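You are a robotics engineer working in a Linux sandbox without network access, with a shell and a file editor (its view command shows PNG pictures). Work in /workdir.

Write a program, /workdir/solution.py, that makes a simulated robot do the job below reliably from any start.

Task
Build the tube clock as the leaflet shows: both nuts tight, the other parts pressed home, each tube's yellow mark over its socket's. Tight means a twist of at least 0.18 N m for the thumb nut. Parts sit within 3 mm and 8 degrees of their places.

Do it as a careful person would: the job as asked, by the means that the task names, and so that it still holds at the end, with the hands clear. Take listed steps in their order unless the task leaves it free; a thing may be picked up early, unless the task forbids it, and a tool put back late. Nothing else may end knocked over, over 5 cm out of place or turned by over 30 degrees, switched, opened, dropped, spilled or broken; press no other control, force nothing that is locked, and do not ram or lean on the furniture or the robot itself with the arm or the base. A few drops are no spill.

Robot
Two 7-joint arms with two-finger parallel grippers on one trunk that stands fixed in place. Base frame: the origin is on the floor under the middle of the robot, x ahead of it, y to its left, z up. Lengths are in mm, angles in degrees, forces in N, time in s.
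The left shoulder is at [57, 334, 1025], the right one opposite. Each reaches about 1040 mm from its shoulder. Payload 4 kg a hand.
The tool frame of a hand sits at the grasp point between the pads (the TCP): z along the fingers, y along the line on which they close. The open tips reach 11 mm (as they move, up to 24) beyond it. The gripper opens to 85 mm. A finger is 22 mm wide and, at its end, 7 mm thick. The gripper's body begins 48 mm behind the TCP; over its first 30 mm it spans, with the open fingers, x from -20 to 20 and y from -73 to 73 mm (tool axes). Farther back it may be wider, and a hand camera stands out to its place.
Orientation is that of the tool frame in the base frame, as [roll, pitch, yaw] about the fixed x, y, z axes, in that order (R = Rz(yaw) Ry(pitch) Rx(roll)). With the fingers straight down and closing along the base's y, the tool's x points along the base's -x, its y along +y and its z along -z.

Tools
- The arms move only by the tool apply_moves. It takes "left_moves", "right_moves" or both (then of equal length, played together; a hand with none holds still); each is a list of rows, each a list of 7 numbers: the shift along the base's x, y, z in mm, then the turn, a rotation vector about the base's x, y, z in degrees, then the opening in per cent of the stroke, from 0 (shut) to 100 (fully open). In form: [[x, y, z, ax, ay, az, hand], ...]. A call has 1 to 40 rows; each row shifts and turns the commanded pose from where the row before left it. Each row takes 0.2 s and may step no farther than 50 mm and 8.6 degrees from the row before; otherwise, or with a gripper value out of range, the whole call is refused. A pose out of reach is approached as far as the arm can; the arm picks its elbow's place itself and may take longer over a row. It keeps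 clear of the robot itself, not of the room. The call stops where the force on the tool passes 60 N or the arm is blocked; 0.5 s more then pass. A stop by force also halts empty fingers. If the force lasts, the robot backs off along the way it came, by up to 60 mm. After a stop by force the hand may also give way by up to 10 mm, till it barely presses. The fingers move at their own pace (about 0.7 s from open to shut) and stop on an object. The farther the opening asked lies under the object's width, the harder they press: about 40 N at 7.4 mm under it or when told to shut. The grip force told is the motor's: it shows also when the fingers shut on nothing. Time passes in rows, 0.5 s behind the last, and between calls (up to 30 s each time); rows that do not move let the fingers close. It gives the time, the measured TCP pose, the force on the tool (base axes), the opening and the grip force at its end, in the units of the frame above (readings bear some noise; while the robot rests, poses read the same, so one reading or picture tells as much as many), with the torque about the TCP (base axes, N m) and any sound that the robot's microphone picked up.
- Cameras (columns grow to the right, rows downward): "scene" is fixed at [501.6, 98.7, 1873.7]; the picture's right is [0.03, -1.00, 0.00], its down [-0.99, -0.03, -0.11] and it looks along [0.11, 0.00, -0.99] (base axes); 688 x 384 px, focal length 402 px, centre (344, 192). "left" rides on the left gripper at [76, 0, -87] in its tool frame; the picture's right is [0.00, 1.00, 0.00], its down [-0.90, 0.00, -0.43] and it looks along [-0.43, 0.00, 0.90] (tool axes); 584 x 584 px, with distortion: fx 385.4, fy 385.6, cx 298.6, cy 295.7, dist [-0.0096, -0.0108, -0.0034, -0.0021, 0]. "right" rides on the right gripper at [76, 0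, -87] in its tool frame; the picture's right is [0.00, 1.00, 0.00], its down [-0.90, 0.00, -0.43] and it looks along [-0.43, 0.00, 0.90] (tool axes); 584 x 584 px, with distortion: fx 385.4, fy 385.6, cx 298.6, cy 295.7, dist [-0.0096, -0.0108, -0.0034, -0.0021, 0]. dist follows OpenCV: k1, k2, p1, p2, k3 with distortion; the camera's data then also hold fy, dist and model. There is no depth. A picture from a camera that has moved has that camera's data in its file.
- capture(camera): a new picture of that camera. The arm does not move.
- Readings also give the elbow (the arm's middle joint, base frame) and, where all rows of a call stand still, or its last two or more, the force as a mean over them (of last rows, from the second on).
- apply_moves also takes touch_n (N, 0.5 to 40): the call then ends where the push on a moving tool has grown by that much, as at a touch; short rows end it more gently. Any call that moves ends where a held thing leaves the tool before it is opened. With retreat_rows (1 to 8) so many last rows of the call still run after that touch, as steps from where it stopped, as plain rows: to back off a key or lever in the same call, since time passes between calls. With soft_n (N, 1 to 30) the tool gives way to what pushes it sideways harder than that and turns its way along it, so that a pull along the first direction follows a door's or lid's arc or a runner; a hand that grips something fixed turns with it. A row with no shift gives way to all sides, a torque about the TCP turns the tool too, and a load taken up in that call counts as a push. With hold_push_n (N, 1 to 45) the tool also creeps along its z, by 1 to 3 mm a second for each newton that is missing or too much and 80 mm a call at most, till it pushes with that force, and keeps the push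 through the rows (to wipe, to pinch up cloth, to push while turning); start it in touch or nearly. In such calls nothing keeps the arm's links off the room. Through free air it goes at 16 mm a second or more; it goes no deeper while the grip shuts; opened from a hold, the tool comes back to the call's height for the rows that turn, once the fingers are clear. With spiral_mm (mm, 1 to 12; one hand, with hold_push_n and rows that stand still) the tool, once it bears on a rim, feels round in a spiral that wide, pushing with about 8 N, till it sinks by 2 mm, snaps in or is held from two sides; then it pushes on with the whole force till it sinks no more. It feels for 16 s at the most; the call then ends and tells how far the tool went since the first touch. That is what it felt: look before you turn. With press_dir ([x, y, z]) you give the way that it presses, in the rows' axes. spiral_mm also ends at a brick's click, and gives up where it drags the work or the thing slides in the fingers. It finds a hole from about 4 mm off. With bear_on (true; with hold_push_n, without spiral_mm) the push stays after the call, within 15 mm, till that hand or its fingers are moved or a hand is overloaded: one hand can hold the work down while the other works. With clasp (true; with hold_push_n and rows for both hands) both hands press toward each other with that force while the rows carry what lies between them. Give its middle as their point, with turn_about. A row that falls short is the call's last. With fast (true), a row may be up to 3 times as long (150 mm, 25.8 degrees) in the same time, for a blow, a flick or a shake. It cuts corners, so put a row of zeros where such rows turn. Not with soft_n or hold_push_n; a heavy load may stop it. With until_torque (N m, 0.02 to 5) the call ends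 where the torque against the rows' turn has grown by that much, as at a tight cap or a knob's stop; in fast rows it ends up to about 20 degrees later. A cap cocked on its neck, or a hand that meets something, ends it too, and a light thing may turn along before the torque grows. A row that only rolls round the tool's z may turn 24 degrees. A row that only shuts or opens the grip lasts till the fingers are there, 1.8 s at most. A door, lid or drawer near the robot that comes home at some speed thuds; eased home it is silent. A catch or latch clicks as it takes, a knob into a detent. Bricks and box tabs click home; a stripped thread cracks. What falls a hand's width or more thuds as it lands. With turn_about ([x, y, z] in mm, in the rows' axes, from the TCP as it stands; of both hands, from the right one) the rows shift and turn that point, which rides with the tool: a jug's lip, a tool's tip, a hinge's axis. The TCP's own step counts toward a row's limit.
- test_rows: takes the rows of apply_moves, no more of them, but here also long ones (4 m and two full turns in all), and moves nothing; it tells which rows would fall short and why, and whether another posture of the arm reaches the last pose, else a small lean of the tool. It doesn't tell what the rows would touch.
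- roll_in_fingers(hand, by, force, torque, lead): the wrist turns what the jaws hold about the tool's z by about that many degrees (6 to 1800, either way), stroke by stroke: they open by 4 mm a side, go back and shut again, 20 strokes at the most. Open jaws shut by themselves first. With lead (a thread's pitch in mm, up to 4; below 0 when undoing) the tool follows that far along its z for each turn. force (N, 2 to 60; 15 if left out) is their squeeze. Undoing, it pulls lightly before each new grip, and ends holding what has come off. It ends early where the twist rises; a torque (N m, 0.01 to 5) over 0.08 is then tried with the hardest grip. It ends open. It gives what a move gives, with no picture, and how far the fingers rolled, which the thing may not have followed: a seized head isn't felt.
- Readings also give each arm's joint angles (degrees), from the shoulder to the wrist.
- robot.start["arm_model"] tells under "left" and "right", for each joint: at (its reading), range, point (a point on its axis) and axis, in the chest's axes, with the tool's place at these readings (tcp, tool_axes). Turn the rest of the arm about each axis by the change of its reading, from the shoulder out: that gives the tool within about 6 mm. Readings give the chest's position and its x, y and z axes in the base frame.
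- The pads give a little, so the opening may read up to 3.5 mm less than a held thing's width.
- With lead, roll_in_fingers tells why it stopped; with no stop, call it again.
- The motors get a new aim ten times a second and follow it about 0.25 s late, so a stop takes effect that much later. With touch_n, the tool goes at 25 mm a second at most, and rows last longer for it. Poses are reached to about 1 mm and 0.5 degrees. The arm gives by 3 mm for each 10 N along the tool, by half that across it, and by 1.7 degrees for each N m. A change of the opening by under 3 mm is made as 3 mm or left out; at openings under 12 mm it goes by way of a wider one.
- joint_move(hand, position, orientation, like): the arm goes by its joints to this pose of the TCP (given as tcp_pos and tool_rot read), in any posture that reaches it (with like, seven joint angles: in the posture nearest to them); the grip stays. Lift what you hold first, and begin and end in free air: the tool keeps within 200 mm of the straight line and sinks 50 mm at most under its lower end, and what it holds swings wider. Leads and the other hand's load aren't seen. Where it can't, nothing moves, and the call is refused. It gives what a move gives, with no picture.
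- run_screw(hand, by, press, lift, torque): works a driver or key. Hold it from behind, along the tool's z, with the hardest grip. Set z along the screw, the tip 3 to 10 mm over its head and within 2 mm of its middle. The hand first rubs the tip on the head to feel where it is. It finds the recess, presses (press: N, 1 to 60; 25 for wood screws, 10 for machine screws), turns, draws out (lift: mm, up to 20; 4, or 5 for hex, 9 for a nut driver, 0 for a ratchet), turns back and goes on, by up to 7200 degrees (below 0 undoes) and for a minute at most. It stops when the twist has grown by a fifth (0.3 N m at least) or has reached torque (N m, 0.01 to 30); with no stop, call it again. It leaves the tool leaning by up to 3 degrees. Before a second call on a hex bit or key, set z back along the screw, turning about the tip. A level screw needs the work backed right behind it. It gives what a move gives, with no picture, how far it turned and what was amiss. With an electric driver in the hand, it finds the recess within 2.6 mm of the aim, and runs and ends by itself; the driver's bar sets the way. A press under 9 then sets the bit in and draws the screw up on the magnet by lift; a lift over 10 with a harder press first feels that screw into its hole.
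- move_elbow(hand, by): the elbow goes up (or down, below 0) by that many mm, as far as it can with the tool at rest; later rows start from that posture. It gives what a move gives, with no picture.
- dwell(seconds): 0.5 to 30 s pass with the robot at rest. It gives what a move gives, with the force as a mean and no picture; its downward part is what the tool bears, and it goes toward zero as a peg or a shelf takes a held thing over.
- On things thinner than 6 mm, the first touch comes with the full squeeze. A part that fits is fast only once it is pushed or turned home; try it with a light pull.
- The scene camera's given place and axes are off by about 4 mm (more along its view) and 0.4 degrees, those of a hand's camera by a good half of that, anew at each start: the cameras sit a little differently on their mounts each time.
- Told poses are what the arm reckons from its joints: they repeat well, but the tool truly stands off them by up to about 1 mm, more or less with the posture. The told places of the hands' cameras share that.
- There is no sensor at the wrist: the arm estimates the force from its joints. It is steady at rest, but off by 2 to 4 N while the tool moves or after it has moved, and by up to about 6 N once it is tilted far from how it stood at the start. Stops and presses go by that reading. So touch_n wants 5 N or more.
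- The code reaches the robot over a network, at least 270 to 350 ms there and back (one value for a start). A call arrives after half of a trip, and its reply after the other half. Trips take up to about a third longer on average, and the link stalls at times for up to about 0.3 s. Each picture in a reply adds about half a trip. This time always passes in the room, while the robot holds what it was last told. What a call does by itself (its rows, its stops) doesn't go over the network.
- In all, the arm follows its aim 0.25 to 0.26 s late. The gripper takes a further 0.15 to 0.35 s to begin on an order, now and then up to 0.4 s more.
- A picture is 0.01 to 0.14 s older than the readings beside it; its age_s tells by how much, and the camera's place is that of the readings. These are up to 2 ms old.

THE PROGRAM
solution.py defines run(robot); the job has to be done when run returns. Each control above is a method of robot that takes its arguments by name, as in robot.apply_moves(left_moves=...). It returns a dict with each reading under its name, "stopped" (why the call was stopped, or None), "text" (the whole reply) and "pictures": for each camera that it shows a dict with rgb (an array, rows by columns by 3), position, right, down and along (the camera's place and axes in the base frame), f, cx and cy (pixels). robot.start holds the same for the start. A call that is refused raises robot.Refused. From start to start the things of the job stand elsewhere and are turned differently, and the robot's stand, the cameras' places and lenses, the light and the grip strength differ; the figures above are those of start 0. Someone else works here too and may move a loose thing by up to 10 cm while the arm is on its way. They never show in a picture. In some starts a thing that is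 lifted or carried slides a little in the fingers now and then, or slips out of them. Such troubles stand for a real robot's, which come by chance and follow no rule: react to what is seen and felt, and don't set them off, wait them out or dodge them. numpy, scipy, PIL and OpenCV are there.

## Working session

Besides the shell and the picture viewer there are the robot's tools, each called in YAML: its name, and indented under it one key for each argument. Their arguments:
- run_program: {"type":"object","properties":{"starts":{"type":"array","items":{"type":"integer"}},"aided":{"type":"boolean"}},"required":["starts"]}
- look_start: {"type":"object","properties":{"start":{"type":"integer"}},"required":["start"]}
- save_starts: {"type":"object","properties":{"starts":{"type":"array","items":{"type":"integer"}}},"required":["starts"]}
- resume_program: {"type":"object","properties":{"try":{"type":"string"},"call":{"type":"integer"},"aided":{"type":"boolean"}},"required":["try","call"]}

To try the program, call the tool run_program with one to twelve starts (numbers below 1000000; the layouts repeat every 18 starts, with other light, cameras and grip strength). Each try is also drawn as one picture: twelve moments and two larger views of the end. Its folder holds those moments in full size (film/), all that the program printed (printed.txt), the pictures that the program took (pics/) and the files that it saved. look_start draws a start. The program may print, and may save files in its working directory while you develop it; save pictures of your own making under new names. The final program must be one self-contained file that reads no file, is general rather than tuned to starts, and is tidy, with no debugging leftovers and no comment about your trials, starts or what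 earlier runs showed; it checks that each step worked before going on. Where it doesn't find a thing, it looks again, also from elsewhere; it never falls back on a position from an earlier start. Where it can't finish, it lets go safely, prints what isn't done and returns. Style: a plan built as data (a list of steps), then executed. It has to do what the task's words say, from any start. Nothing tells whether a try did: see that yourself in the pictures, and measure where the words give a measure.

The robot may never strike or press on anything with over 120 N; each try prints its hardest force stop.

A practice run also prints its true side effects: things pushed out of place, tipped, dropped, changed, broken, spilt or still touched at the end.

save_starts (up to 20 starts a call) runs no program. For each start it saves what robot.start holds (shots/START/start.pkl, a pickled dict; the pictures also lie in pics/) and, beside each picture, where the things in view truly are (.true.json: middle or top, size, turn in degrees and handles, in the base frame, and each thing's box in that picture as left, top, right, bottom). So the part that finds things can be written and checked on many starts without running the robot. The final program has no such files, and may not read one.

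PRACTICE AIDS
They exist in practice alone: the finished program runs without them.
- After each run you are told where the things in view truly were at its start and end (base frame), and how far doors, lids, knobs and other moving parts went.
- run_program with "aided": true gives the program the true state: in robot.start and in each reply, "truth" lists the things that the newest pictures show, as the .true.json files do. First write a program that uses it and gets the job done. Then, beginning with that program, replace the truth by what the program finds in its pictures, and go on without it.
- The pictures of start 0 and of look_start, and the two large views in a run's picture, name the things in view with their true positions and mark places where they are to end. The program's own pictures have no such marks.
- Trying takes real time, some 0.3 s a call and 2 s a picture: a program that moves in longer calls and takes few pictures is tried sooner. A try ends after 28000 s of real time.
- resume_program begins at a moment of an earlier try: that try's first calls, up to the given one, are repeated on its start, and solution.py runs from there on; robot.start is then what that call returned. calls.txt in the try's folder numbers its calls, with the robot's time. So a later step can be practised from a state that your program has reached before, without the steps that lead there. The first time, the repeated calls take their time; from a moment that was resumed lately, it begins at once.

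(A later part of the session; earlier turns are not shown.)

```bash
cd /workdir; cat dev/src/0_head.py dev/src/a_geo.py dev/src/b_shapes.py dev/src/c_view.py dev/src/d_fit.py
```

```text
import collections
import copy
import functools
import itertools

import cv2
import numpy as np
from scipy import ndimage
from scipy.spatial import ConvexHull
from scipy.spatial.transform import Rotation

# ---------------------------------------------------------------- poses

UP = np.array([0.0, 0.0, 1.0])


def unit(v):
    v = np.asarray(v, float)
    return v / (np.linalg.norm(v, axis=-1, keepdims=True) + 1e-12)


def frame(R=None, p=(0, 0, 0)):
    T = np.eye(4)
    if R is not None:
        T[:3, :3] = R
    T[:3, 3] = p
    return T


def shift(x=0.0, y=0.0, z=0.0):
    return frame(None, (x, y, z))


def turn(axis, degrees):
    if isinstance(axis, str):
        axis = np.eye(3)["xyz".index(axis)]
    return frame(cv2.Rodrigues(unit(axis) * np.radians(degrees))[0])


def inv(T):
    return frame(T[:3, :3].T, -T[:3, :3].T @ T[:3, 3])


def put(T, points):
    return np.asarray(points, float) @ T[:3, :3].T + T[:3, 3]


def rotvec(R):
    return Rotation.from_matrix(R[:3, :3]).as_rotvec(degrees=True)


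def nudged(T, step):
    """T shifted by step[:3] (mm) and turned about its own origin by step[3:] (degrees)."""
    R = cv2.Rodrigues(np.radians(np.asarray(step[3:], float)))[0]
    return frame(R @ T[:3, :3], T[:3, 3] + step[:3])


def gap(A, B):
    """The step that takes pose A to pose B."""
    return np.r_[B[:3, 3] - A[:3, 3], rotvec(B[:3, :3] @ A[:3, :3].T)]


def angle(a, b):
    return float(np.degrees(np.arccos(np.clip(unit(a) @ unit(b), -1, 1))))


def axes_zy(z, y):
    """The rotation whose z axis is z and whose y axis lies nearest to y."""
    z = unit(z)
    x = unit(np.cross(y, z))
    return np.array([x, np.cross(z, x), z]).T



def lattice(*axes):
    return np.array(list(itertools.product(*axes)), float)
# ---------------------------------------------------------------- shapes

SEE_THROUGH = ("clear", "smoke")


class Solid:
    """A convex piece of a part, with its colour; 'edges' tells whether its outline is crisp."""

    def __init__(self, points, colour, edges=True):
        points = np.asarray(points, float)
        hull = ConvexHull(points)
        self.colour, self.points = colour, points[hull.vertices]
        self.planes = hull.equations[np.unique(hull.equations.round(4) + 0.0, axis=0, return_index=True)[1]]
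        self.triangles, self.facing = points[hull.simplices], hull.equations[:, :3]
        self.centre = (self.points.min(0) + self.points.max(0)) / 2
        self.radius = np.linalg.norm(self.points - self.centre, axis=1).max()
        self.edges = [np.r_[points[np.delete(corners, k)].ravel(), self.facing[i], self.facing[j]]
                      for i, corners in enumerate(hull.simplices) for k, j in enumerate(hull.neighbors[i])
                      if edges and i < j and self.facing[i] @ self.facing[j] < 0.9995]

    def entry(self, origins, directions):
        """For each ray, the multiple of its direction at which it enters the solid (inf if never)."""
        height = origins @ self.planes[:, :3].T + self.planes[:, 3]
        rate = directions @ self.planes[:, :3].T
        t = -height / np.where(np.abs(rate) < 1e-9, 1e-9, rate)
        enter = np.where(rate <= -1e-9, t, -np.inf).max(1)
        leave = np.where(rate > -1e-9, t, np.inf).min(1)
        return np.where((enter < leave) & (leave > 0), enter, np.inf)

    def distance(self, points):
        return (points @ self.planes[:, :3].T + self.planes[:, 3]).max(1)


def box(x, y, z, colour, edges=True):
    """Each of x, y and z is a (from, to) pair, or a half width about zero."""
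    spans = [(-s, s) if np.isscalar(s) else s for s in (x, y, z)]
    return Solid(list(itertools.product(*spans)), colour, edges)


def lathe(profile, colour, at=(0, 0), sides=24, edges=True, phase=0.0):
    """A round piece about an upright axis; profile is a list of (radius, z)."""
    a = np.radians(phase) + np.arange(sides) * 2 * np.pi / sides
    rings = [np.c_[at[0] + r * np.cos(a), at[1] + r * np.sin(a), np.full(sides, z)] for r, z in profile]
    return Solid(np.vstack(rings), colour, edges)


class Shape:
    """A rigid thing made of solids, in its own frame."""

    def __init__(self, solids):
        self.solids = solids
        self.opaque = [s for s in solids if s.colour not in SEE_THROUGH]
        self.corners = np.vstack([s.points for s in solids])
        self.hull = self.corners[np.unique((lattice(*[(-1, -0.4, 0.4, 1)] * 3) @ self.corners.T).argmax(1))]
        self.centre = (self.corners.min(0) + self.corners.max(0)) / 2
        self.radius = np.linalg.norm(self.corners - self.centre, axis=1).max()
        self.edges = np.array([e for s in solids for e in s.edges]).reshape(-1, 4, 3)

    def blocks(self, points, eye):
        """Which of the points this shape hides from the eye."""
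        rays = eye - points
        reach = np.linalg.norm(rays, axis=1)
        rays = rays / reach[:, None]
        origins, hidden = points + 0.15 * rays, np.zeros(len(points), bool)
        for solid in self.opaque:
            near = np.flatnonzero(~hidden & (np.linalg.norm(np.cross(solid.centre - origins, rays), axis=1)
                                             < solid.radius))
            if len(near):
                hidden[near] = solid.entry(origins[near], rays[near]) < reach[near]
        return hidden

    def outline(self, eye, spacing):
        """Points on the solids' outlines as far as they show from the eye, and the outlines' directions."""
        a, b, n0, n1 = self.edges.transpose(1, 0, 2)
        sight = unit(eye - (a + b) / 2)
        shown = (n0 * sight).sum(1) * (n1 * sight).sum(1) < 0
        a, b = a[shown], b[shown]
        ends = np.cumsum(np.linalg.norm(b - a, axis=1))
        marks = np.arange(spacing / 2, ends[-1], spacing)
        k = np.searchsorted(ends, marks)
        along = unit(b - a)[k]
        points = b[k] - along * (ends[k] - marks)[:, None]
        seen = ~self.blocks(points + 0.03 * unit(n0 + n1)[shown][k], eye)
        return points[seen], along[seen]

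    def distance(self, points):
        return np.min([s.distance(points) for s in self.solids], axis=0)

# ---------------------------------------------------------------- pictures

class View:
    """A picture with its distortion taken out, and the pose of its camera."""

    def __init__(self, picture, pose=None):
        self.K = np.array([[picture["f"], 0, picture["cx"]],
                           [0, picture.get("fy", picture["f"]), picture["cy"]], [0, 0, 1.0]])
        self.rgb = np.ascontiguousarray(picture["rgb"])
        self.size = self.rgb.shape[1::-1]
        if picture.get("dist") is not None:
            maps = cv2.initUndistortRectifyMap(self.K, np.array(picture["dist"], float), None, self.K,
                                               self.size, cv2.CV_32FC1)
            self.rgb = cv2.remap(self.rgb, *maps, cv2.INTER_CUBIC, borderMode=cv2.BORDER_REPLICATE)
        u, _, vt = np.linalg.svd(np.array([picture["right"], picture["down"], picture["along"]]).T)
        self.told = frame(u @ vt, picture["position"])
        self.T = self.told if pose is None else pose
        self.free = np.ones(self.rgb.shape[:2], bool)
        self.smooth = cv2.GaussianBlur(self.rgb.astype(np.float32), (0, 0), 0.6)

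    @property
    def eye(self):
        return self.T[:3, 3]

    def pixel(self, points, T=None):
        T = self.T if T is None else T
        q = (np.asarray(points, float) - T[:3, 3]) @ T[:3, :3]
        return q[..., :2] / np.maximum(q[..., 2:], 1.0) * np.diag(self.K)[:2] + self.K[:2, 2]

    def rays(self, pixels):
        q = (np.asarray(pixels, float) - self.K[:2, 2]) / np.diag(self.K)[:2]
        return unit(np.concatenate([q, np.ones(q.shape[:-1] + (1,))], -1) @ self.T[:3, :3].T)

    def on_level(self, pixels, z):
        d = self.rays(pixels)
        return self.eye + d * ((z - self.eye[2]) / np.minimum(d[..., 2:], -1e-3))

    def covered(self, shape, T):
        """The pixels that this shape takes up."""
        mask = np.zeros(self.size[::-1], np.uint8)
        for solid in shape.solids:
            points = put(T, solid.points)
            if ((points - self.eye) @ self.T[:3, 2]).min() > 3:
                cv2.fillConvexPoly(mask, cv2.convexHull(np.rint(self.pixel(points)).astype(np.int32)), 1)
        return mask > 0

    def shows(self, pixels, margin=3):
        u, v = np.rint(pixels[..., 0]).astype(int), np.rint(pixels[..., 1]).astype(int)
        inside = (u >= margin) & (v >= margin) & (u < self.size[0] - margin) & (v < self.size[1] - margin)
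        return inside & self.free[np.clip(v, 0, self.size[1] - 1), np.clip(u, 0, self.size[0] - 1)]


def sample(image, pixels):
    """The image's values at a two-dimensional array of pixels."""
    return cv2.remap(image, pixels.astype(np.float32), None, cv2.INTER_LINEAR, borderMode=cv2.BORDER_REPLICATE)


def edge_matches(view, points, along, reach):
    """Near each projected edge point, the picture's own edge: its pixel, the normal and a weight."""
    uv = view.pixel(points)
    tangent = view.pixel(points + 0.5 * along) - uv
    keep = view.shows(uv, reach + 2) & (np.linalg.norm(tangent, axis=1) > 0.1)
    points, uv, tangent = points[keep], uv[keep], unit(tangent[keep])
    if not len(uv):
        return points, uv, uv, np.zeros(0)
    normal = tangent[:, ::-1] * [1, -1]
    steps = np.arange(-reach - 1, reach + 1.01, 0.5)
    across = uv[:, None] + steps[:, None] * normal[:, None]
    profile = sum(sample(view.smooth, across + s * tangent[:, None]) for s in (-1.2, 0, 1.2)) / 3
    slope = np.linalg.norm(profile[:, 2:] - profile[:, :-2], axis=2)
    inner, steps = slope[:, 1:-1], steps[2:-2]
    peak = (inner >= slope[:, :-2]) & (inner > slope[:, 2:])
    merit = peak * np.sqrt(inner) * np.exp(-0.5 * (steps / (0.7 * reach)) ** 2)
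    k, n = merit.argmax(1), np.arange(len(uv))
    a, b, c = slope[n, k], slope[n, k + 1], slope[n, k + 2]
    offset = steps[k] + 0.25 * np.clip((a - c) / np.minimum(a - 2 * b + c, -1e-6), -2, 2)
    weight = np.clip((b - 4) / 16, 0, 1) * peak[n, k]
    return points, uv + offset[:, None] * normal, normal, weight

# ---------------------------------------------------------------- fitting shapes to pictures

def firmness(sigmas, R=np.eye(3)):
    """The weight matrix of a pose that is known to within these spreads (mm, degrees) along the axes R."""
    A = np.kron(np.eye(2), R[:3, :3])
    return A @ np.diag(np.asarray(sigmas, float) ** -2) @ A.T


def edge_terms(shape, T, view, reach, spacing, others=()):
    """How the shape's edges at pose T miss those in the picture: slopes, misses (pixels) and weights."""
    points, along = shape.outline(put(inv(T), view.eye), spacing)
    points, along = put(T, points), along @ T[:3, :3].T
    for other, pose in others:
        seen = ~other.blocks(put(inv(pose), points), put(inv(pose), view.eye))
        points, along = points[seen], along[seen]
    points, found, normal, weight = edge_matches(view, points, along, reach)
    uv = view.pixel(points)
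    slope = np.stack([((view.pixel(points + 0.01 * e) - uv) * normal).sum(1) * 100 for e in np.eye(3)], 1)
    return np.c_[slope, np.radians(np.cross(points - T[:3, 3], slope))], ((found - uv) * normal).sum(1), weight


def fit_edges(shape, T, views, prior, reaches=(4, 3, 2, 2), spacing=1.2, others=(), anchor=None):
    """Draws the shape onto the pictures' edges. Gives the pose and the share of its edges that were met."""
    anchor, met = T if anchor is None else anchor, 0.0
    for reach in reaches:
        J, miss, weight = map(np.concatenate, zip(*(edge_terms(shape, T, v, reach, spacing, others) for v in views)))
        if len(miss) < 12:
            return T, 0.0
        step = np.zeros(6)
        for width in (0.6, 0.4, 0.3):
            w = weight / (1 + ((miss - J @ step) / (width * reach)) ** 2) ** 2
            step = np.linalg.solve(J.T @ (J * w[:, None]) + prior, J.T @ (w * miss) - prior @ gap(anchor, T))
        T = nudged(T, step)
        met = float(np.mean((np.abs(miss - J @ step) < 0.8) * weight))
    return T, met


def edge_sweep(shape, T, view, offsets, spacing=1.5):
    """For each shift of the shape, how strong the picture's edges are along its outline."""
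    points, along = shape.outline(put(inv(T), view.eye), spacing)
    points, along = put(T, points), along @ T[:3, :3].T
    seen = view.shows(view.pixel(points))
    points, along = points[seen], along[seen]
    normal = unit(view.pixel(points + 0.5 * along) - view.pixel(points))[:, ::-1] * [1, -1]
    uv = view.pixel(points + offsets[:, None])
    slope = np.linalg.norm(sample(view.smooth, uv + normal) - sample(view.smooth, uv - normal), axis=2)
    return np.sqrt(np.minimum(slope, 60)).mean(1)


# ---------------------------------------------------------------- the hand

MOUNT = frame(np.array([[0, 1, 0], [-0.9031, 0, -0.4294], [-0.4294, 0, 0.9031]]).T, (75.7, 0, -87))
STROKE = 85.0


def tip_depth(width):
    """How far the finger tips reach beyond the TCP at this opening."""
    return np.sqrt(57.15 ** 2 - (width / 2 - 6) ** 2) - 33.1


def pads(width):
    """The two finger pads as the hand's camera sees them, in the tool frame."""
    tip, arc = tip_depth(width), np.radians(np.linspace(0, 90, 5))
    rim = [(11, tip - 37.5)] + list(zip(6.3 + 4.7 * np.cos(arc), tip - 4.7 + 4.7 * np.sin(arc)))
    solids = []
    for side in (-1, 1):
        def span(a, b):
            return sorted((side * (width / 2 + a), side * (width / 2 + b)))
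        solids += [Solid([(s * x, y, z) for x, z in rim for s in (-1, 1) for y in span(*layer)], "black")
                   for layer in ((0, 1.5), (1.5, 6.55))]
        solids += [box(13.5, span(1.5, 30), (tip - 70, tip - 39), "black", False),
                   box(6.5, span(6.7, 13), (tip - 45, tip - 8), "black", False)]
    return Shape(solids)


def hand_shape(width):
    """The gripper's fingers and palm at this opening, in the tool frame."""
    tip, solids = tip_depth(width), [box(20, 38, (-80, -48), "black", False)]
    for side in (-1, 1):
        def slab(half, *corners):
            return Solid([(x, side * y, z) for x in (-half, half) for y, z in corners], "black", False)
        y = width / 2
        solids += [slab(11.3, (y, tip), (y + 7, tip), (y, tip - 38), (y + 7, tip - 38)),
                   slab(7, (y + 7, tip - 2), (y + 13.5, tip - 8), (y + 7, tip - 42), (y + 15, tip - 42)),
                   slab(14, (y + 1, tip - 38), (y + 15, tip - 38), (y + 1, tip - 56), (y + 31, tip - 52), (y + 31, tip - 62)),
                   slab(20, (y + 1, tip - 46), (y + 12, tip - 46), (y + 14, tip - 54), (6, -84), (20, -88)),
                   slab(14, (y + 19, tip - 54), (y + 31, tip - 54), (y / 2 + 40, -98), (y / 2 + 52, -92))]
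    return Shape(solids)


def find_mount(pictures, width):
    """The camera's pose in the tool frame, from the open fingers, which stay put from picture to picture."""
    views, shape, T = [View(p, MOUNT) for p in pictures], pads(width), np.eye(4)
    mean = View(dict(pictures[0], rgb=np.mean([p["rgb"] for p in pictures], 0).astype(np.uint8)), MOUNT)
    offsets = lattice(np.arange(-10, 10.1, 0.5), np.arange(-10, 10.1, 0.5), np.arange(-10, 10.1, 1.25))
    offsets = offsets @ MOUNT[:3, :3].T
    T[:3, 3] = offsets[edge_sweep(shape, T, mean, offsets).argmax()]
    T, met = fit_edges(shape, T, views, firmness([4, 4, 4, 0.1, 0.1, 0.1]), (3, 2, 2, 2), 1.0)
    return inv(T) @ MOUNT, met
```

```bash
cd /workdir; cat dev/src/d_look.py dev/src/e_kit.py dev/src/f_arm.py
```

```text
# ---------------------------------------------------------------- colours

MAT, WOOD = (62, 83, 115), (157, 117, 77)
# For each material: how often it shows a gloss, and its colours with their darkest and lightest shade.
MATERIALS = {
    "mat": (0.1, [(MAT, 0.6, 1.3), (MAT, 0.8, 1.2), (MAT, 0.25, 0.9)]),
    "wood": (0.2, [(WOOD, 0.6, 1.3), (WOOD, 0.8, 1.2), (WOOD, 0.2, 0.9), ((135, 106, 80), 0.5, 1.4)]),
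    "black": (0.25, [((55, 55, 59), 0.1, 1.6)]),
    "hole": (0.1, [((70, 68, 66), 0.1, 3.0), ((75, 82, 95), 0.2, 2.0)]),
    "white": (0.1, [((233, 227, 224), 0.25, 1.6)]),
    "silver": (0.1, [((190, 190, 194), 0.3, 2.5), ((190, 190, 194), 0.08, 1.2), ((170, 155, 145), 0.3, 1.5)]),
    "mica": (0.1, [((150, 147, 145), 0.3, 1.8), ((90, 92, 98), 0.5, 1.6)]),
    "brass": (0.2, [((206, 161, 70), 0.3, 2.5)]),
    "yellow": (0.15, [((213, 166, 52), 0.2, 1.7)]),
    "orange": (0.15, [((205, 103, 33), 0.3, 1.6)]),
    "red": (0.5, [((150, 50, 48), 0.3, 1.6)]),
    "green": (0.5, [((40, 105, 68), 0.12, 1.5)]),
    "navy": (0.5, [((56, 78, 168), 0.12, 1.5)]),
    "brown": (0.2, [((101, 76, 64), 0.2, 1.6)]),
    "smoke": (0.15, [((55, 55, 59), 0.4, 1.8), ((66, 70, 80), 0.4, 1.6), ((90, 76, 62), 0.4, 1.6),
                     ((120, 85, 62), 0.4, 2.5)]),
}
NAMES, EXPLAINED = [*MATERIALS, "ground", "mirror"], 0
BINS, LOWEST, BIN_SIZES = (30, 64, 64), np.array([2.25, -1.0, -1.3]), np.array([0.115, 0.04, 0.05])


def tones(rgb):
    """Brightness, redness and yellowness."""
    r, g, b = np.moveaxis(np.log(np.asarray(rgb, np.float32) + 10), -1, 0)
    return np.stack([g, r - g, g - b], -1)


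def colour_bins(rgb):
    cell = np.clip(((tones(rgb) - LOWEST) / BIN_SIZES).astype(np.int32), 0, np.array(BINS) - 1)
    return np.ravel_multi_index(tuple(np.moveaxis(cell, -1, 0)), BINS).astype(np.int32)


def evidence_table():
    """How much each colour speaks for each material (-1 to 1) and, in further rows, for lying beside it."""
    random, odds = np.random.default_rng(0), {}
    for name, (glossy, colours) in MATERIALS.items():
        picks = random.integers(len(colours), size=60000)
        rgb, dark, light = (np.array(column, float)[picks] for column in zip(*colours))
        shade = np.exp(random.uniform(np.log(dark), np.log(light)))[:, None]
        gloss = (random.random(len(rgb)) < glossy) * np.exp(random.normal(-3.5, 1.6, len(rgb)))
        seen = 255 * ((rgb / 255) ** 2.2 * shade + gloss[:, None]) ** (1 / 2.2) + random.normal(0, 2, rgb.shape)
        if name not in ("mat", "wood"):
            blur = np.maximum(random.uniform(-0.7, 0.45, len(rgb)), 0)[:, None]
            seen += blur * (0.85 * np.array([MAT, MAT, WOOD])[random.integers(3, size=len(rgb))] - seen)
        counts = np.bincount(colour_bins(np.clip(seen, 0, 255)), minlength=np.prod(BINS)).reshape(BINS)
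        odds[name] = ndimage.gaussian_filter(counts / len(rgb), 1.0).ravel() + 2e-6
    ground, things = (odds["mat"] + odds["wood"]) / 2, np.mean([odds[name] for name in NAMES[2:-2]], 0)
    ratios = [odds[name] / (things if name in ("mat", "wood") else 0.6 * ground + 0.4 * things) for name in MATERIALS]
    table = np.tanh(np.log([*ratios, ground / things]) / 2)
    table = np.vstack([table, np.maximum(table[NAMES.index("silver")], np.minimum(table[-1], -0.1))])
    table = np.vstack([table, np.maximum(table[NAMES.index("ground")], -0.6 * table)]).astype(np.float32)
    table[:, EXPLAINED] = np.repeat([0, 0.3], len(NAMES))
    table[NAMES.index("ground"), EXPLAINED] = 0.3
    return table


EVIDENCE = evidence_table()


def colour_gain(rgb, gain):
    """The gains that give the mat and the table their known colours; the old ones if these hardly show."""
    for slack in (0.25, 0.12, 0.08):
        seen, steps = tones(rgb * gain), []
        for known in (MAT, WOOD):
            near = (np.abs(seen - tones(known)) < (4 * slack, slack, 1.3 * slack)).all(1)
            steps += [(near.sum(), np.log(known / np.median(rgb[near] * gain, 0)))] if near.mean() > 0.03 else []
        if steps:
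            gain = gain * np.exp(sum(n ** 0.5 * step for n, step in steps) / sum(n ** 0.5 for n, _ in steps))
    return gain


# ---------------------------------------------------------------- matching shapes by their colours

class Looks:
    """What a shape looks like from all sides: points with the material seen there, and a rim of ground."""

    INSIDE, RIM = 72, 32

    def __init__(self, shape):
        self.shape = shape
        self.points = np.ones((11 ** 3, 4, self.INSIDE + self.RIM), np.float32)
        self.materials = np.full((11 ** 3, self.INSIDE + self.RIM), -1, np.int32)

    def draw(self, key):
        shape, random = self.shape, np.random.default_rng(key)
        axes = axes_zy(np.array(np.unravel_index(key, (11, 11, 11))) - 5, (0.37, 0.53, 0.76))
        cell, flat = 0.6 + shape.radius / 90, shape.corners @ axes
        u, v = np.meshgrid(*(np.arange(flat[:, k].min() - 4 - cell, flat[:, k].max() + 4 + cell, cell) for k in (0, 1)))
        origins = np.c_[u.ravel(), v.ravel(), np.full(u.size, 500.0)] @ axes.T
        order, material = np.full(u.size, np.inf), np.full(u.size, -1)
        for solid in shape.solids:
            near = np.flatnonzero(np.hypot(*((origins - solid.centre) @ axes[:, :2]).T) < solid.radius)
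            depth = solid.entry(origins[near], -axes[None, :, 2]) + {"smoke": 1e3, "clear": 2e3}.get(solid.colour, 0)
            first = depth < order[near]
            order[near[first]] = depth[first]
            material[near[first]] = -1 if solid.colour == "clear" else NAMES.index(solid.colour)
        away = ndimage.distance_transform_edt(np.isinf(order).reshape(u.shape), cell)
        nearest = ndimage.distance_transform_edt((material < 0).reshape(u.shape), return_indices=True)[1]
        nearest = np.ravel_multi_index(nearest, u.shape).ravel()
        inside = np.flatnonzero(material >= 0)
        inside = inside[np.lexsort((random.random(len(inside)), material[inside]))]
        share = np.cumsum(np.bincount(material[inside])[material[inside]] ** -0.5)
        inside = inside[np.searchsorted(share, (np.arange(self.INSIDE) + 0.5) / self.INSIDE * share[-1])]
        rim = random.choice(np.flatnonzero(np.abs(away - 1.5 - cell) < 0.9 + cell / 2), self.RIM)
        chosen = np.r_[inside, rim]
        self.points[key, :3] = (origins[chosen] - order[nearest[chosen], None] % 1e3 * axes[:, 2]).T
        self.materials[key] = np.r_[material[inside], material[nearest[rim]] + len(NAMES)]

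    def scores(self, poses, views, rim=1.0):
        """How well the pictures' colours bear out the shape at each of the poses (-1 to 1); rim weighs the rim."""
        total, count = np.zeros(len(poses)), np.zeros(len(poses))
        weights = np.r_[np.ones(self.INSIDE), np.full(self.RIM, rim)].astype(np.float32)
        middles = poses[:, :3, :3] @ self.shape.centre + poses[:, :3, 3]
        for view in views:
            margin = -self.shape.radius * view.K[0, 0] / np.linalg.norm(middles - view.eye, axis=1)
            uv = view.pixel(middles)
            shown = np.flatnonzero(((uv > margin[:, None]) & (uv < view.size - margin[:, None])).all(1))
            for some in (shown[k:k + 600] for k in range(0, len(shown), 600)):
                sight = unit(np.einsum("nji,nj->ni", poses[some, :3, :3], view.eye - middles[some]))
                keys = (np.rint(sight * 5).astype(int) + 5) @ (121, 11, 1)
                for key in np.unique(keys[self.materials[keys, 0] < 0]):
                    self.draw(key)
                lens = (view.K @ inv(view.T)[:3] @ poses[some]).astype(np.float32)
                q = lens @ self.points[keys]
                u, v = (np.clip(q[:, k] / q[:, 2] + 0.5, 0, view.size[k] - 1).astype(np.int32) for k in (0, 1))
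                bins = view.bins.take(v * view.size[0] + u)
                total[some] += (EVIDENCE.take(self.materials[keys] * EVIDENCE.shape[1] + bins) * (bins >= 0)) @ weights
                count[some] += (bins >= 0) @ weights
        return total / np.maximum(count + 25, weights.sum())

    def climb(self, T, views, spread, rounds=8, size=300, rim=1.0, axes=np.eye(3)):
        """The best pose near T. The spread (mm and degrees, along the axes) is where the search begins."""
        random, best = np.random.default_rng(1), np.zeros(6)
        mean, width = np.zeros(6), np.array(spread, float)
        middle = put(T, self.shape.centre)
        for _ in range(rounds):
            steps = np.vstack([best, mean, mean + width * random.normal(size=(size, 6))])
            poses = np.tile(np.eye(4), (len(steps), 1, 1))
            poses[:, :3, :3] = Rotation.from_rotvec(steps[:, 3:] @ axes[:3, :3].T, degrees=True).as_matrix() @ T[:3, :3]
            poses[:, :3, 3] = middle + steps[:, :3] @ axes[:3, :3].T - poses[:, :3, :3] @ self.shape.centre
            scores = self.scores(poses, views, rim)
            order = np.argsort(0.003 * ((steps / spread) ** 2).sum(1) - scores)
            best, top = steps[order[0]], steps[order[:size // 12]]
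            mean, width = top.mean(0), 0.75 * top.std(0) + 0.25 * width
        return poses[order[0]], float(scores[order[0]])
# ---------------------------------------------------------------- the kit
# Every part has z up and its front towards -y as it sits in the finished clock, with z = 0 at its foot.

MAT_Z, MAT_THICKNESS, BENCH = 762.0, 12.0, np.array([[430.0, 940.0], [-620.0, 700.0]])
BOARD_Z, SOCKET_Z, SOCKET_Y, REAR_Y, PLATE_SUPPORT = 28.5, 39.0, -31.0, 26.0, 12.0
TUBE_XS, LAMP_XS = (-102.5, -73.5, -14.5, 14.5, 73.5, 102.5), (-44.0, 44.0)
POST_XS, SHAFT_XS = (-108.0, 108.0), (-31.0, 31.0)
MODULES = {"driver": (-63.0, 17, 12, "green"), "timer": (0.0, 14, 14, "navy"), "power": (63.0, 16, 10, "red")}


def about(middle, half):
    return middle - half, middle + half


def base_shape():
    solids = [box(128, 58, (0, 27), "brown", False), box(122.1, 52.8, (BOARD_Z - 0.05, BOARD_Z), "black")]
    rim = (SOCKET_Z - 0.05, SOCKET_Z)
    for x in TUBE_XS:
        solids += [box(about(x, 12), about(SOCKET_Y, 12), (BOARD_Z, rim[0]), "white", False),
                   box(about(x, 5.8), about(SOCKET_Y, 3.3), rim, "hole")]
    for x in LAMP_XS:
        solids += [box(about(x, 7), about(SOCKET_Y, 7), (BOARD_Z, rim[0]), "white", False),
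                   lathe([(3.27, z) for z in rim], "hole", (x, SOCKET_Y))]
    for x in POST_XS:
        solids += [lathe([(6, BOARD_Z), (6, 57)], "brass", (x, REAR_Y), 6, phase=30),
                   lathe([(3, 57), (3, 72.7), (2, 73.7)], "silver", (x, REAR_Y), 16)]
    for x in SHAFT_XS:
        solids += [box(about(x, 6.2), about(REAR_Y, 6.2), (BOARD_Z, 38.5), "green"),
                   lathe([(4.4, 38.5), (4.4, 62.5)], "silver", (x, REAR_Y), 16),
                   lathe([(2.9, 62.5), (2.9, 72.9), (2.2, 73.6)], "silver", (x, REAR_Y), 16)]
    for x, length, width, colour in MODULES.values():
        solids.append(box(about(x, length + 2), about(REAR_Y, width + 2), (BOARD_Z, BOARD_Z + 0.05), colour))
        for y in about(REAR_Y, width - 3.5):
            solids += [box(about(x, length - 2), about(y, 2.4), (BOARD_Z + 0.1, 31), "black"),
                       box(about(x, length - 4), about(y, 0.7), (31, 37), "brass", False)]
    return Shape(solids)


def module_shape(name, *fittings):
    _, length, width, colour = MODULES[name]
    solids = [box(length, width, (8.5, 10), colour), *fittings]
    for y in about(0, width - 3.5):
        solids += [box(length - 1.05, about(y, 3.5), (0, 8.5), "black"),
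                   box(length - 3.9, about(y, 1.05), (-0.05, 0), "black")]
    return Shape(solids)


def tube_shape():
    peg = [(sx * (5.5 - cut), sy * (3 - cut), z) for sx in (-1, 1) for sy in (-1, 1)
           for cut, z in ((1.1, 0), (0, 1.8), (0, 8))]
    return Shape([Solid(peg, "black"), lathe([(10.1, 8), (10.1, 19)], "black"),
                  box(3, (-10.6, -9), (10.5, 16.5), "yellow"),
                  *(lathe([(7.9, z - 0.3), (7.9, z + 0.3)], "mica") for z in (21, 57)),
                  lathe([(8.2, 19), (8.2, 58)], "smoke", edges=False),
                  lathe([(9, 19), (9, 59), (6.5, 65), (1, 70)], "clear", sides=16, edges=False)])


def plate_shape():
    holes = [lathe([(radius, 4), (radius, 4.03)], "black", (x, 0)) for xs, radius in ((POST_XS, 3.5), (SHAFT_XS, 5.15))
             for x in xs]
    return Shape([box(122, 24, (0, 4), "brass"), *holes])


SHAPES = {
    "driver": module_shape("driver", box((-14.4, 3.7), 3.5, (10, 12.2), "black"), box((9.5, 14.5), 6, (10, 15.3), "white")),
    "timer": module_shape("timer", lathe([(7.5, 10), (7.5, 13.8)], "silver", (-4, 0)),
                          box((7, 11), 4, (10, 12), "black")),
    "power": module_shape("power", box((-12.5, -1.7), 5.4, (10, 16), "yellow"),
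                          lathe([(4.9, 10), (4.9, 21.1), (4.3, 21.7)], "black", (8, 0))),
    "plate": plate_shape(),
    "nut": Shape([lathe([(7, 0), (7, 5)], "mirror"), lathe([(12.8, 5), (12.8, 15)], "mirror"),
                  lathe([(3.15, -0.05), (3.15, 0)], "hole"), lathe([(3.15, 15), (3.15, 15.05)], "hole")]),
    "knob": Shape([lathe([(11, 0), (9.95, 15.5), (8.5, 17)], "black"), lathe([(7.6, 17), (7.6, 17.2)], "yellow"),
                   lathe([(3, -0.05), (3, 0)], "black")]),
    "lamp": Shape([lathe([(2.2, 0), (3, 1.2), (3, 8)], "black", sides=16), lathe([(5.7, 8), (5.7, 22)], "black"),
                   lathe([(5.5, 22), (5.5, 49.7), (4.5, 51.6), (3, 53.8)], "orange")]),
    "tube": tube_shape(),
    "base": base_shape(),
    "rack": Shape([box(95.8, 15.3, (0, 13), "black")]),
}
LOOKS = {kind: Looks(shape) for kind, shape in SHAPES.items()}
BASE = SHAPES["base"]

# ---------------------------------------------------------------- the arms

UPPER_ARM, FOREARM, WRIST_TO_TCP, SWIVEL = 420.8, 314.3, 309.5, 35.0
ROW_MM, ROW_DEGREES, ROWS_A_CALL = 45.0, 8.0, 40


class Trouble(Exception):
    """A step didn't go as it should."""


def signed_angle(a, b, axis):
    return np.degrees(np.arctan2((np.cross(a, b) * axis).sum(-1), (a * b).sum(-1)))


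def between(A, B, step=ROW_MM, winding=0):
    """Poses from A (left out) to B: the tool's z swings the short way, and its roll makes so many more turns."""
    axis = np.cross(A[:3, 2], B[:3, 2])
    axis = axis if np.linalg.norm(axis) > 1e-6 else A[:3, 0]
    swing = angle(A[:3, 2], B[:3, 2])
    roll = signed_angle((turn(axis, swing) @ A)[:3, 0], B[:3, 0], B[:3, 2]) + 360 * winding
    way = B[:3, 3] - A[:3, 3]
    n = int(np.ceil(max(1, np.linalg.norm(way) / step, np.hypot(swing, roll) / ROW_DEGREES)))
    return [frame((turn(axis, s * swing) @ A @ turn("z", s * roll))[:3, :3], A[:3, 3] + s * way)
            for s in np.arange(1, n + 1) / n]


class Arm:
    """One arm with its gripper and camera. Its poses are in the frame that both arms share."""

    def __init__(self, robot, name):
        self.robot, self.name, self.side = robot, name, 1 if name == "left" else -1
        model = robot.start["arm_model"][name]
        self.shoulder = np.array(robot.start["chest position"]) + [*model["point"][0][:2], 0]
        self.limits = np.array(model["range"])
        self.offset, self.mount, self.opening = np.zeros(3), MOUNT, STROKE
        self.part, self.grasp, self.held, self.gain = None, None, 0.0, np.ones(3)
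        self.read(robot.start)
        self.pose = self.measured

    def read(self, reply):
        def value(key):
            return np.array(reply[f"{self.name}_{key}"], float)
        self.measured = frame(Rotation.from_euler("xyz", value("tool_rot"), degrees=True).as_matrix(),
                              value("tcp_pos") + self.offset)
        self.width, self.force, self.joints = float(value("width")), value("contact_force"), value("joint angles")
        self.elbow, self.stopped, self.text = value("elbow"), reply["stopped"], reply["text"]

    def elbow_circle(self, poses):
        """The wrist's place, the middle and radius of the elbow's circle, and the circle's up and out."""
        wrist = poses[..., :3, 3] - WRIST_TO_TCP * poses[..., :3, 2]
        span = np.linalg.norm(wrist - self.shoulder, axis=-1, keepdims=True)
        ahead = (wrist - self.shoulder) / span
        foot = (UPPER_ARM ** 2 - FOREARM ** 2 + span ** 2) / (2 * span)
        up = unit(UP - ahead[..., 2:] * ahead)
        radius = np.sqrt(np.maximum(UPPER_ARM ** 2 - foot ** 2, 1))
        return wrist, self.shoulder + foot * ahead, radius, up, self.side * np.cross(up, ahead)

    @property
    def swivel(self):
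        _, middle, _, up, out = self.elbow_circle(self.measured)
        return float(np.degrees(np.arctan2((self.elbow - middle) @ out, (self.elbow - middle) @ up)))

    def posture(self, poses, swivel=SWIVEL):
        """The joint angles for these poses, and the reach (mm) that is left."""
        wrist, middle, radius, up, out = self.elbow_circle(poses)
        elbow = middle + radius * (np.cos(np.radians(swivel)) * up + np.sin(np.radians(swivel)) * out)
        links = [UP, unit(elbow - self.shoulder), unit(wrist - elbow), poses[..., :3, 2]]
        hinges = [np.array([0, 1.0, 0])] + [unit(np.cross(a, b)) for a, b in zip(links, links[1:])]
        hinges.append(-poses[..., :3, 1])
        joints = []
        for k, link in enumerate(links):
            joints.append(signed_angle(hinges[k], hinges[k + 1], link) * (self.side if k else -self.side))
            if k < 3:
                joints.append(signed_angle(link, links[k + 1], hinges[k + 1]))
        return np.stack(joints, -1), UPPER_ARM + FOREARM - np.linalg.norm(wrist - self.shoulder, axis=-1)

    def strain(self, poses, caution=1):
        """How awkward these poses are for the arm: 0 at ease, inf if out of reach."""
        joints, spare = self.posture(poses)
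        room = np.minimum(joints - self.limits[:, 0], self.limits[:, 1] - joints)
        least = np.minimum(np.minimum(room[..., :6].min(-1), joints[..., 5] - 8), spare)
        strain = np.maximum(1 - least / (30 * caution), 0) + 2 * np.maximum(1 - room[..., 6] / (30 * caution), 0)
        return np.where(least < 7, np.inf, strain)

    def within_reach(self, T):
        """The pose, drawn towards the shoulder if it lies too far out."""
        way = self.shoulder - put(T, (0, 0, -WRIST_TO_TCP))
        return shift(*unit(way) * max(np.linalg.norm(way) + 7 - UPPER_ARM - FOREARM, 0)) @ T

    def wound(self, A, B, step=ROW_MM):
        """The poses from A to B, rolling the way that keeps the last joint off its stops."""
        def worst(poses):
            rolls = np.unwrap(self.posture(np.array([A, *poses]))[0][:, 6], period=360)
            return np.abs(rolls - 360 * np.round((rolls[0] - self.joints[6]) / 360))[-1]
        return min((between(A, B, step, winding) for winding in (0, -1, 1)), key=worst)

    def rows(self, poses):
        return [[*map(float, gap(A, B)), self.opening / STROKE * 100] for A, B in zip([self.pose, *poses], poses)]

    def follow(self, poses, **options):
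        """Moves through the poses; tells whether the tool got to the last one."""
        for first in range(0, len(poses), ROWS_A_CALL):
            some = poses[first:first + ROWS_A_CALL]
            self.read(self.robot.apply_moves(**{self.name + "_moves": self.rows(some)}, **options))
            miss = gap(self.measured, some[-1])
            if self.stopped or "out of reach" in self.text or np.linalg.norm(miss[:3]) > 6:
                self.pose = self.measured
                return False
            self.pose = some[-1]
        return True

    def go(self, goal, step=ROW_MM, **options):
        return self.follow(between(self.pose, goal, step), **options)

    def stay(self, rows=1, **options):
        self.follow([self.pose] * rows, **options)
        if options:
            self.pose = self.measured

    def grip(self, opening):
        self.opening = float(np.clip(opening, 0, STROKE))
        self.stay()

    def command(self, control, **arguments):
        self.read(getattr(self.robot, control)(hand=self.name, **arguments))
        self.pose = self.measured

    def picture(self):
        return self.robot.capture(camera=self.name)["pictures"][self.name]

    def view(self, picture):
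        view = View(picture)
        view.tool = shift(*self.offset) @ view.told @ inv(MOUNT)
        view.T = view.tool @ self.mount
        view.free = ~view.covered(hand_shape(self.width), view.tool)
        floor = view.on_level(lattice(*[np.arange(4, n, 8) for n in view.size[::-1]])[:, ::-1], MAT_Z)
        bench = view.free[4::8, 4::8].ravel() & (np.abs(floor[:, :2] - (750, 0)) < (200, 650)).all(1)
        if bench.sum() > 300:
            self.gain = colour_gain(view.smooth[4::8, 4::8].reshape(-1, 3)[bench], self.gain)
        view.colours = colour_bins(view.smooth * self.gain)
        view.colours[[0, -1]] = view.colours[:, [0, -1]] = -1
        view.bins = np.where(view.free, view.colours, -1)
        return view

    def look(self):
        view = self.view(self.picture())
        self.pose = view.tool
        return view
```

```bash
cd /workdir; cat dev/src/g_find.py dev/src/h_steps.py dev/src/i_world.py
```

```text
# ---------------------------------------------------------------- finding things

CELL = 2.0
COUNTS = {"base": 1, "plate": 1, "rack": 2, "lamp": 2, "tube": 6, "driver": 1, "power": 1, "timer": 1, "nut": 2, "knob": 2}
KEY_COLOURS = {"base": ["white"], "plate": ["brass"], "rack": ["black"], "lamp": ["orange"], "tube": ["black"],
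               "driver": ["green"], "power": ["red", "yellow"], "timer": ["navy"], "nut": ["silver"],
               "knob": ["black", "yellow"]}
SPIN_STEPS = {"driver": 180, "power": 180, "timer": 90, "tube": 15, "base": 180}


def attitudes(kind):
    """The ways in which a thing of this kind can lie, as poses."""
    upright, flipped, on_side = np.eye(4), turn("x", 180), turn("x", 90)
    if kind in MODULES:
        ways = [(upright, 20), (flipped, 20), (turn("x", 100), 20), (turn("x", -100), 20), (turn("y", 90), 30), (turn("y", -90), 30)]
        ways += [(turn(axis, lean), 30) for axis in "xy" for lean in (-32, 32)]
    elif kind == "tube":
        ways = [(on_side @ turn("z", roll), 12) for roll in (90, 180, 270)] + [(turn("x", lean), 12) for lean in (76, 104)]
    elif kind in ("nut", "knob"):
        ways = [(upright, 360), (flipped, 360), (turn("x", 28), 45), (turn("x", 56), 30), (on_side, 30)]
    elif kind == "lamp":
        ways = [(upright, 360), (on_side, 15)]
    else:
        ways = [(upright, 6)]
    return np.array([turn("z", yaw) @ way for way, step in ways for yaw in range(0, 360, step)])


class Bench:
    """The work top: the mat, and a map of the heights of all that stands on it."""

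    def __init__(self, views):
        self.grid = np.stack(np.meshgrid(*(np.arange(*span, CELL) for span in BENCH), indexing="ij"), -1)
        blue = ndimage.binary_opening(self.evidence(views, "mat", MAT_Z) > 0.2, iterations=4)
        patches = ndimage.label(blue)[0]
        blue &= np.bincount(patches.ravel())[patches] > 500
        if not blue.any():
            raise Trouble("the mat isn't in view")
        corners = cv2.boxPoints(cv2.minAreaRect(self.grid[blue].astype(np.float32)))
        self.mat = Solid([(*corner, z) for corner in corners for z in (MAT_Z - MAT_THICKNESS, MAT_Z)], "mat")
        self.on_table = self.grid[..., 0] > corners[:, 0].min() - 12
        self.ground = self.with_things(np.full(blue.shape, MAT_Z - MAT_THICKNESS), [(Shape([self.mat]), np.eye(4))])

    def lookups(self, views, material, z):
        """For each view and cell, how much the colour seen at height z speaks for the material (nan if unseen)."""
        points = np.dstack([self.grid, np.broadcast_to(z, self.grid.shape[:2])])
        for view in views:
            u, v = np.moveaxis(np.clip(view.pixel(points) + 0.5, 0, np.array(view.size) - 1).astype(int), -1, 0)
            yield np.where(view.bins[v, u] >= 0, EVIDENCE[NAMES.index(material)][view.bins[v, u]], np.nan)

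    def evidence(self, views, material, z):
        seen = np.array(list(self.lookups(views, material, z)))
        return np.nansum(seen, 0) / np.maximum(np.isfinite(seen).sum(0), 1)

    def cells(self, points):
        index = np.rint((points[..., :2] - BENCH[:, 0]) / CELL).astype(int)
        return tuple(np.moveaxis(np.clip(index, 0, np.array(self.grid.shape[:2]) - 1), -1, 0))

    def with_things(self, heights, things):
        """The map of heights with these shapes standing in it."""
        heights = heights.copy()
        for shape, T in things:
            for solid in shape.solids:
                (i0, i1), (j0, j1) = self.cells(np.array([put(T, solid.points).min(0), put(T, solid.points).max(0)]))
                patch = heights[i0:i1 + 1, j0:j1 + 1]
                above = np.c_[self.grid[i0:i1 + 1, j0:j1 + 1].reshape(-1, 2), np.full(patch.size, 2000.0)]
                np.maximum(patch, 2000 - solid.entry(put(inv(T), above), -T[None, 2, :3]).reshape(patch.shape), out=patch)
        return heights

    def footprint(self, things, margin):
        taken = self.with_things(np.zeros(self.ground.shape), things) > 0
        return ndimage.distance_transform_edt(~taken, CELL) <= margin if taken.any() else taken

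    def occupied(self, views):
        """The cells that show something other than the mat or the table."""
        return (self.evidence(views, "ground", self.ground + 9) < 0) & self.on_table

    def clutter(self, views, things):
        """The likely heights of the things that aren't known: what is left when all lines of sight to the ground are cut away."""
        heights = np.where(sum(np.isfinite(seen) for seen in self.lookups(views, "ground", self.ground)), 0, 110.0)
        views = [copy.copy(view) for view in views]
        for view in views:
            known = np.any([view.covered(shape, T) for shape, T in things], 0)
            view.bins = np.where(cv2.dilate(known.astype(np.uint8), np.ones((7, 7))) > 0, -1, view.colours)
            view.bins[~view.free] = -1
        solid = self.on_table.copy()
        for rise in range(4, 110, 6):
            seen = np.array(list(self.lookups(views, "ground", self.ground + rise)))
            against = ndimage.uniform_filter(np.nan_to_num(seen, nan=-0.3), (1, 3, 3)).max(0)
            solid &= ndimage.binary_opening((against < 0.2) & np.isfinite(seen).any(0), iterations=2)
            heights[solid] = rise + 3
        return self.ground + heights * self.on_table

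    def around(self, point, radius):
        return (np.linalg.norm(self.grid - point[:2], axis=2) < radius) & self.on_table

    def candidates(self, kind, views, where, rest, count):
        """The likeliest poses of things of this kind that lie in the cells 'where' on the heights 'rest'."""
        shape, turns = SHAPES[kind], attitudes(kind)
        keyed = np.max([self.evidence(views, material, rest + 9) for material in KEY_COLOURS[kind]], 0) > 0.2
        where = where & (ndimage.distance_transform_edt(~keyed, CELL) < 0.7 * shape.radius - 5)
        step = 2 if shape.radius < 50 else 4
        places = self.grid[::step, ::step][where[::step, ::step]]
        if not len(places):
            return []
        poses = np.tile(turns[:, None], (1, len(places), 1, 1))
        for R, trial in zip(turns, poses):
            trial[:, :2, 3] = places - put(R, shape.centre)[:2]
            under = put(R, shape.hull)
            trial[:, 2, 3] = (rest[self.cells(trial[:, None, :3, 3] + under)] - under[:, 2]).max(1)
        scores, found = np.array([LOOKS[kind].scores(trial, views, 1.5) for trial in poses]), []
        while len(found) < count and scores.max() > 0.1:
            near = np.linalg.norm(places - places[scores.max(0).argmax()], axis=1) < min(0.8 * shape.radius, 25)
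            here, fits = np.where(near, scores, -1), []
            while len(fits) < 3 and here.max() > max(0.1, scores.max() - 0.15):
                a, k = np.unravel_index(here.argmax(), here.shape)
                T = settle(kind, poses[a, k], views, 3, 15 if shape.radius < 25 else 8)
                fits.append((T, merit(kind, T, views) - self.oddness(kind, T, rest)))
                here[turns[:, :3, 2] @ turns[a, :3, 2] > 0.9] = -1
            found.append(max(fits, key=lambda fit: fit[1]))
            scores[:, near] = -1
        return sorted(found, key=lambda fit: -fit[1])

    def oddness(self, kind, T, rest):
        """What speaks against a pose: that it floats or is sunk, or isn't upright."""
        under = put(T, SHAPES[kind].hull)
        floating = abs((under[:, 2] - rest[self.cells(under)]).min())
        return np.clip(0.03 * (floating - 2), 0, 0.15) + 0.05 * (kind != "tube" and T[2, 2] < 0.97)

    def search(self, kind, views, where, rest, count):
        """Leads to so many things of this kind and to some runners-up, each a pose and how sure it is."""
        found = []
        for T, sureness in self.candidates(kind, views, where, rest, 2 * count + 8):
            if all(np.linalg.norm(middle(kind, T) - middle(kind, P)) > 0.55 * SHAPES[kind].radius for P, _ in found):
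                if len(found) < count and sureness > 0.6:
                    explain(views, SHAPES[kind], T)
                found.append((T, sureness))
        return found


def middle(kind, T):
    return put(T, SHAPES[kind].centre)


def showing(views, shape, T):
    return [view for view in views if view.shows(view.pixel(put(T, shape.hull))).mean() > 0.25]


def best_spin(kind, T, views, rim=1.0):
    """Of the poses that differ from T by a turn about the part's own z, the one that the colours bear out best."""
    spins = np.array([T @ turn("z", spin) for spin in range(0, 360, SPIN_STEPS.get(kind, 360))])
    return spins[(LOOKS[kind].scores(spins, views, rim) + 0.01 * (np.arange(len(spins)) == 0)).argmax()]


def settle(kind, T, views, mm, degrees):
    """The pose of a lying thing that is known to within about so many mm and degrees."""
    big, views = SHAPES[kind].radius > 50, showing(views, SHAPES[kind], T)
    if not views:
        return T
    spread = np.array([mm, mm, mm, 0.2, 0.2, degrees / 3] if big else [mm, mm, mm, degrees, degrees, degrees])
    T, _ = LOOKS[kind].climb(T, views, spread)
    T, _ = LOOKS[kind].climb(best_spin(kind, T, views), views, spread / 2, rounds=4)
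    return fit_edges(SHAPES[kind], T, views, firmness(spread / 2), (4, 3, 2, 2), 1.5 if big else 1.0)[0]


def merit(kind, T, views):
    """How well the pictures' colours and edges bear out a thing at this pose."""
    views = showing(views, SHAPES[kind], T)
    if not views:
        return -1.0
    _, miss, weight = map(np.concatenate, zip(*(edge_terms(SHAPES[kind], T, view, 2, 1.5) for view in views)))
    return LOOKS[kind].scores(T[None], views, 2.5)[0] + 0.5 * ((np.abs(miss) < 1) * weight).sum() / (len(miss) + 10)


def explain(views, shape, T):
    """Marks the pixels that a known thing accounts for, so that they speak for nothing else."""
    for colour in {solid.colour for solid in shape.solids} - {"clear"}:
        piece = Shape([solid for solid in shape.solids if solid.colour == colour])
        for view in (view for view in views if view.shows(view.pixel(put(T, piece.corners))).any()):
            mask = cv2.dilate(view.covered(piece, T).astype(np.uint8), np.ones((3, 3))) > 0
            mask[mask] = (EVIDENCE[NAMES.index(colour)][view.bins[mask]] > 0) & (view.bins[mask] >= 0)
            view.bins[mask] = EXPLAINED
# ---------------------------------------------------------------- the plan

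# place: where the part's foot ends, in the base's frame; entry: how far above that it first meets the base.
Step = collections.namedtuple("Step", "name kind place entry push")
PLAN = [*(Step(f"{kind} module", kind, (MODULES[kind][0], REAR_Y, 31.0), 6.0, 30) for kind in MODULES),
        Step("cover plate", "plate", (0.0, REAR_Y, 57.0), 16.7, 10),
        *(Step(f"thumb nut {n}", "nut", (x, REAR_Y, 61.0), 12.7, 4) for n, x in enumerate(POST_XS, 1)),
        *(Step(f"knob {n}", "knob", (x, REAR_Y, 63.0), 10.6, 30) for n, x in enumerate(SHAFT_XS, 1)),
        *(Step(f"lamp {n}", "lamp", (x, SOCKET_Y, 31.0), 8.0, 30) for n, x in enumerate(LAMP_XS, 1)),
        *(Step(f"tube {n}", "tube", (x, SOCKET_Y, 31.0), 8.0, 30) for n, x in enumerate(TUBE_XS, 1))]

# ---------------------------------------------------------------- what is known of the bench

class Thing:
    def __init__(self, kind, pose, sureness=1.0):
        self.kind, self.pose, self.sureness, self.shape = kind, pose, sureness, SHAPES[kind]


class World:
    """Where the base, the seated parts and the loose things are."""

    def __init__(self):
        self.bench, self.base, self.clutter = None, None, None
        self.loose, self.seated = [], {}

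    def clock(self):
        """The base and the parts that sit in it, as shapes with their poses."""
        return [(BASE, self.base)] + [(SHAPES[step.kind], self.base @ shift(*step.place) @ spin)
                                      for step, spin in self.seated.items()]

    def things(self, but=None):
        return self.clock() + [(thing.shape, thing.pose) for thing in self.loose if thing is not but]

    def seat(self, step):
        return self.base @ shift(*step.place)

    def room(self, but=None, step=None):
        """The free space, leaving out one loose thing, or what a step's part is to cover."""
        known = self.bench.with_things(self.bench.ground, self.things(but))
        if step:
            seat = self.seat(step)
            known = np.minimum(known, np.where(self.bench.footprint([(SHAPES[step.kind], seat)], 0), seat[2, 3], np.inf))
        return Room(known, self.clutter)

    def rest(self, kind):
        """The heights that a thing of this kind may lie on."""
        if kind in ("base", "rack", "plate"):
            return self.bench.ground + (PLATE_SUPPORT if kind == "plate" else 0)
        under = [(thing.shape, thing.pose) for thing in self.loose if thing.kind in ("plate", "rack")]
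        heights = self.bench.with_things(self.bench.ground, self.clock() + under)
        return ndimage.grey_opening(heights, 8)

    def rested(self, kind, T, views):
        """The pose drawn onto the ground, if the thing lies flat on level ground."""
        shape = SHAPES[kind]
        under = self.rest(kind)[self.bench.cells(put(T, shape.centre + 0.7 * (shape.hull - shape.centre)))]
        axis = T[:3, 2] * (1, 1, 0) if kind == "tube" else UP * np.sign(T[2, 2])
        if np.ptp(under) > 1 or angle(T[:3, 2], axis) > 7 or abs(put(T, shape.hull)[:, 2].min() - under[0]) > 4:
            return T
        level = turn(np.cross(T[:3, 2], axis), angle(T[:3, 2], axis))
        flat = shift(*middle(kind, T)) @ level @ shift(*-middle(kind, T)) @ T
        flat[2, 3] += under[0] - put(flat, shape.corners)[:, 2].min()
        spin = np.outer(*[np.r_[0, 0, 0, flat[:3, 2]]] * 2)
        prior = np.linalg.inv(np.diag([9, 9, 0.1, 0.1, 0.1, 16]) + 25 * spin)
        return fit_edges(shape, flat, views, prior, (5, 4, 3, 2, 2), 1.0)[0]

    def take_stock(self, views, wanted):
        """Finds the base and so many loose things of each kind in pictures of the whole bench."""
        bench = self.bench = self.bench or Bench(views)
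        near, self.loose = bench.footprint([(Shape([bench.mat]), np.eye(4))], 130) & bench.on_table, []
        for kind, count in wanted.items():
            occupied, bulky = bench.occupied(views), SHAPES[kind].radius > 50
            where = near & ndimage.binary_dilation(occupied, iterations=3)
            if not bulky:
                deep = ndimage.distance_transform_edt(ndimage.binary_closing(occupied), CELL) > 21
                where = near & (ndimage.distance_transform_edt(~deep, CELL) > 10)
            leads = bench.search(kind, views, where, self.rest(kind), count)[:count] if count else []
            if kind == "base" and not (leads and leads[0][1] > 0.5):
                raise Trouble("the clock's base isn't in view")
            found = [Thing(kind, T, sureness) for T, sureness in leads if sureness > 0.45]
            if kind == "base":
                self.base = found.pop().pose
            if kind == "plate" and found and found[0].pose[:3, 0] @ self.base[:3, 0] < 0:
                found[0].pose = found[0].pose @ turn("z", 180)
            self.loose += found
            for shape, T in self.clock() if kind == "base" else [(thing.shape, thing.pose) for thing in found]:
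                explain(views, shape, T)
                if kind in ("base", "plate"):
                    near &= ~bench.footprint([(shape, T)], 2)
        self.clutter = bench.clutter(views, self.things())

    def locate(self, thing, views, radius):
        """Looks for a loose thing within the radius of where it was; tells how sure the find is."""
        kind, views = thing.kind, [copy.copy(view) for view in views]
        for view in views:
            view.bins = view.bins.copy()
        for shape, T in self.things(thing):
            explain(views, shape, T)
        T = settle(kind, thing.pose, views, 2.5, 8)
        fits = [(T, merit(kind, T, views) - self.bench.oddness(kind, T, self.rest(kind)) + 0.03)]
        where = self.bench.around(middle(kind, thing.pose), radius)
        fits += self.bench.candidates(kind, views, where, self.rest(kind), 1 if radius < 20 else 6)
        others = [middle(kind, other.pose) for other in self.loose if other.kind == kind and other is not thing]
        fits = [fit for fit in fits if all(np.linalg.norm(middle(kind, fit[0]) - p) > 14 for p in others)] or fits
        T = self.rested(kind, max(fits, key=lambda fit: fit[1])[0], views)
        if kind == "plate" and T[:3, 0] @ self.base[:3, 0] < 0:
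            T = T @ turn("z", 180)
        return T, merit(kind, T, views[-1:])
```

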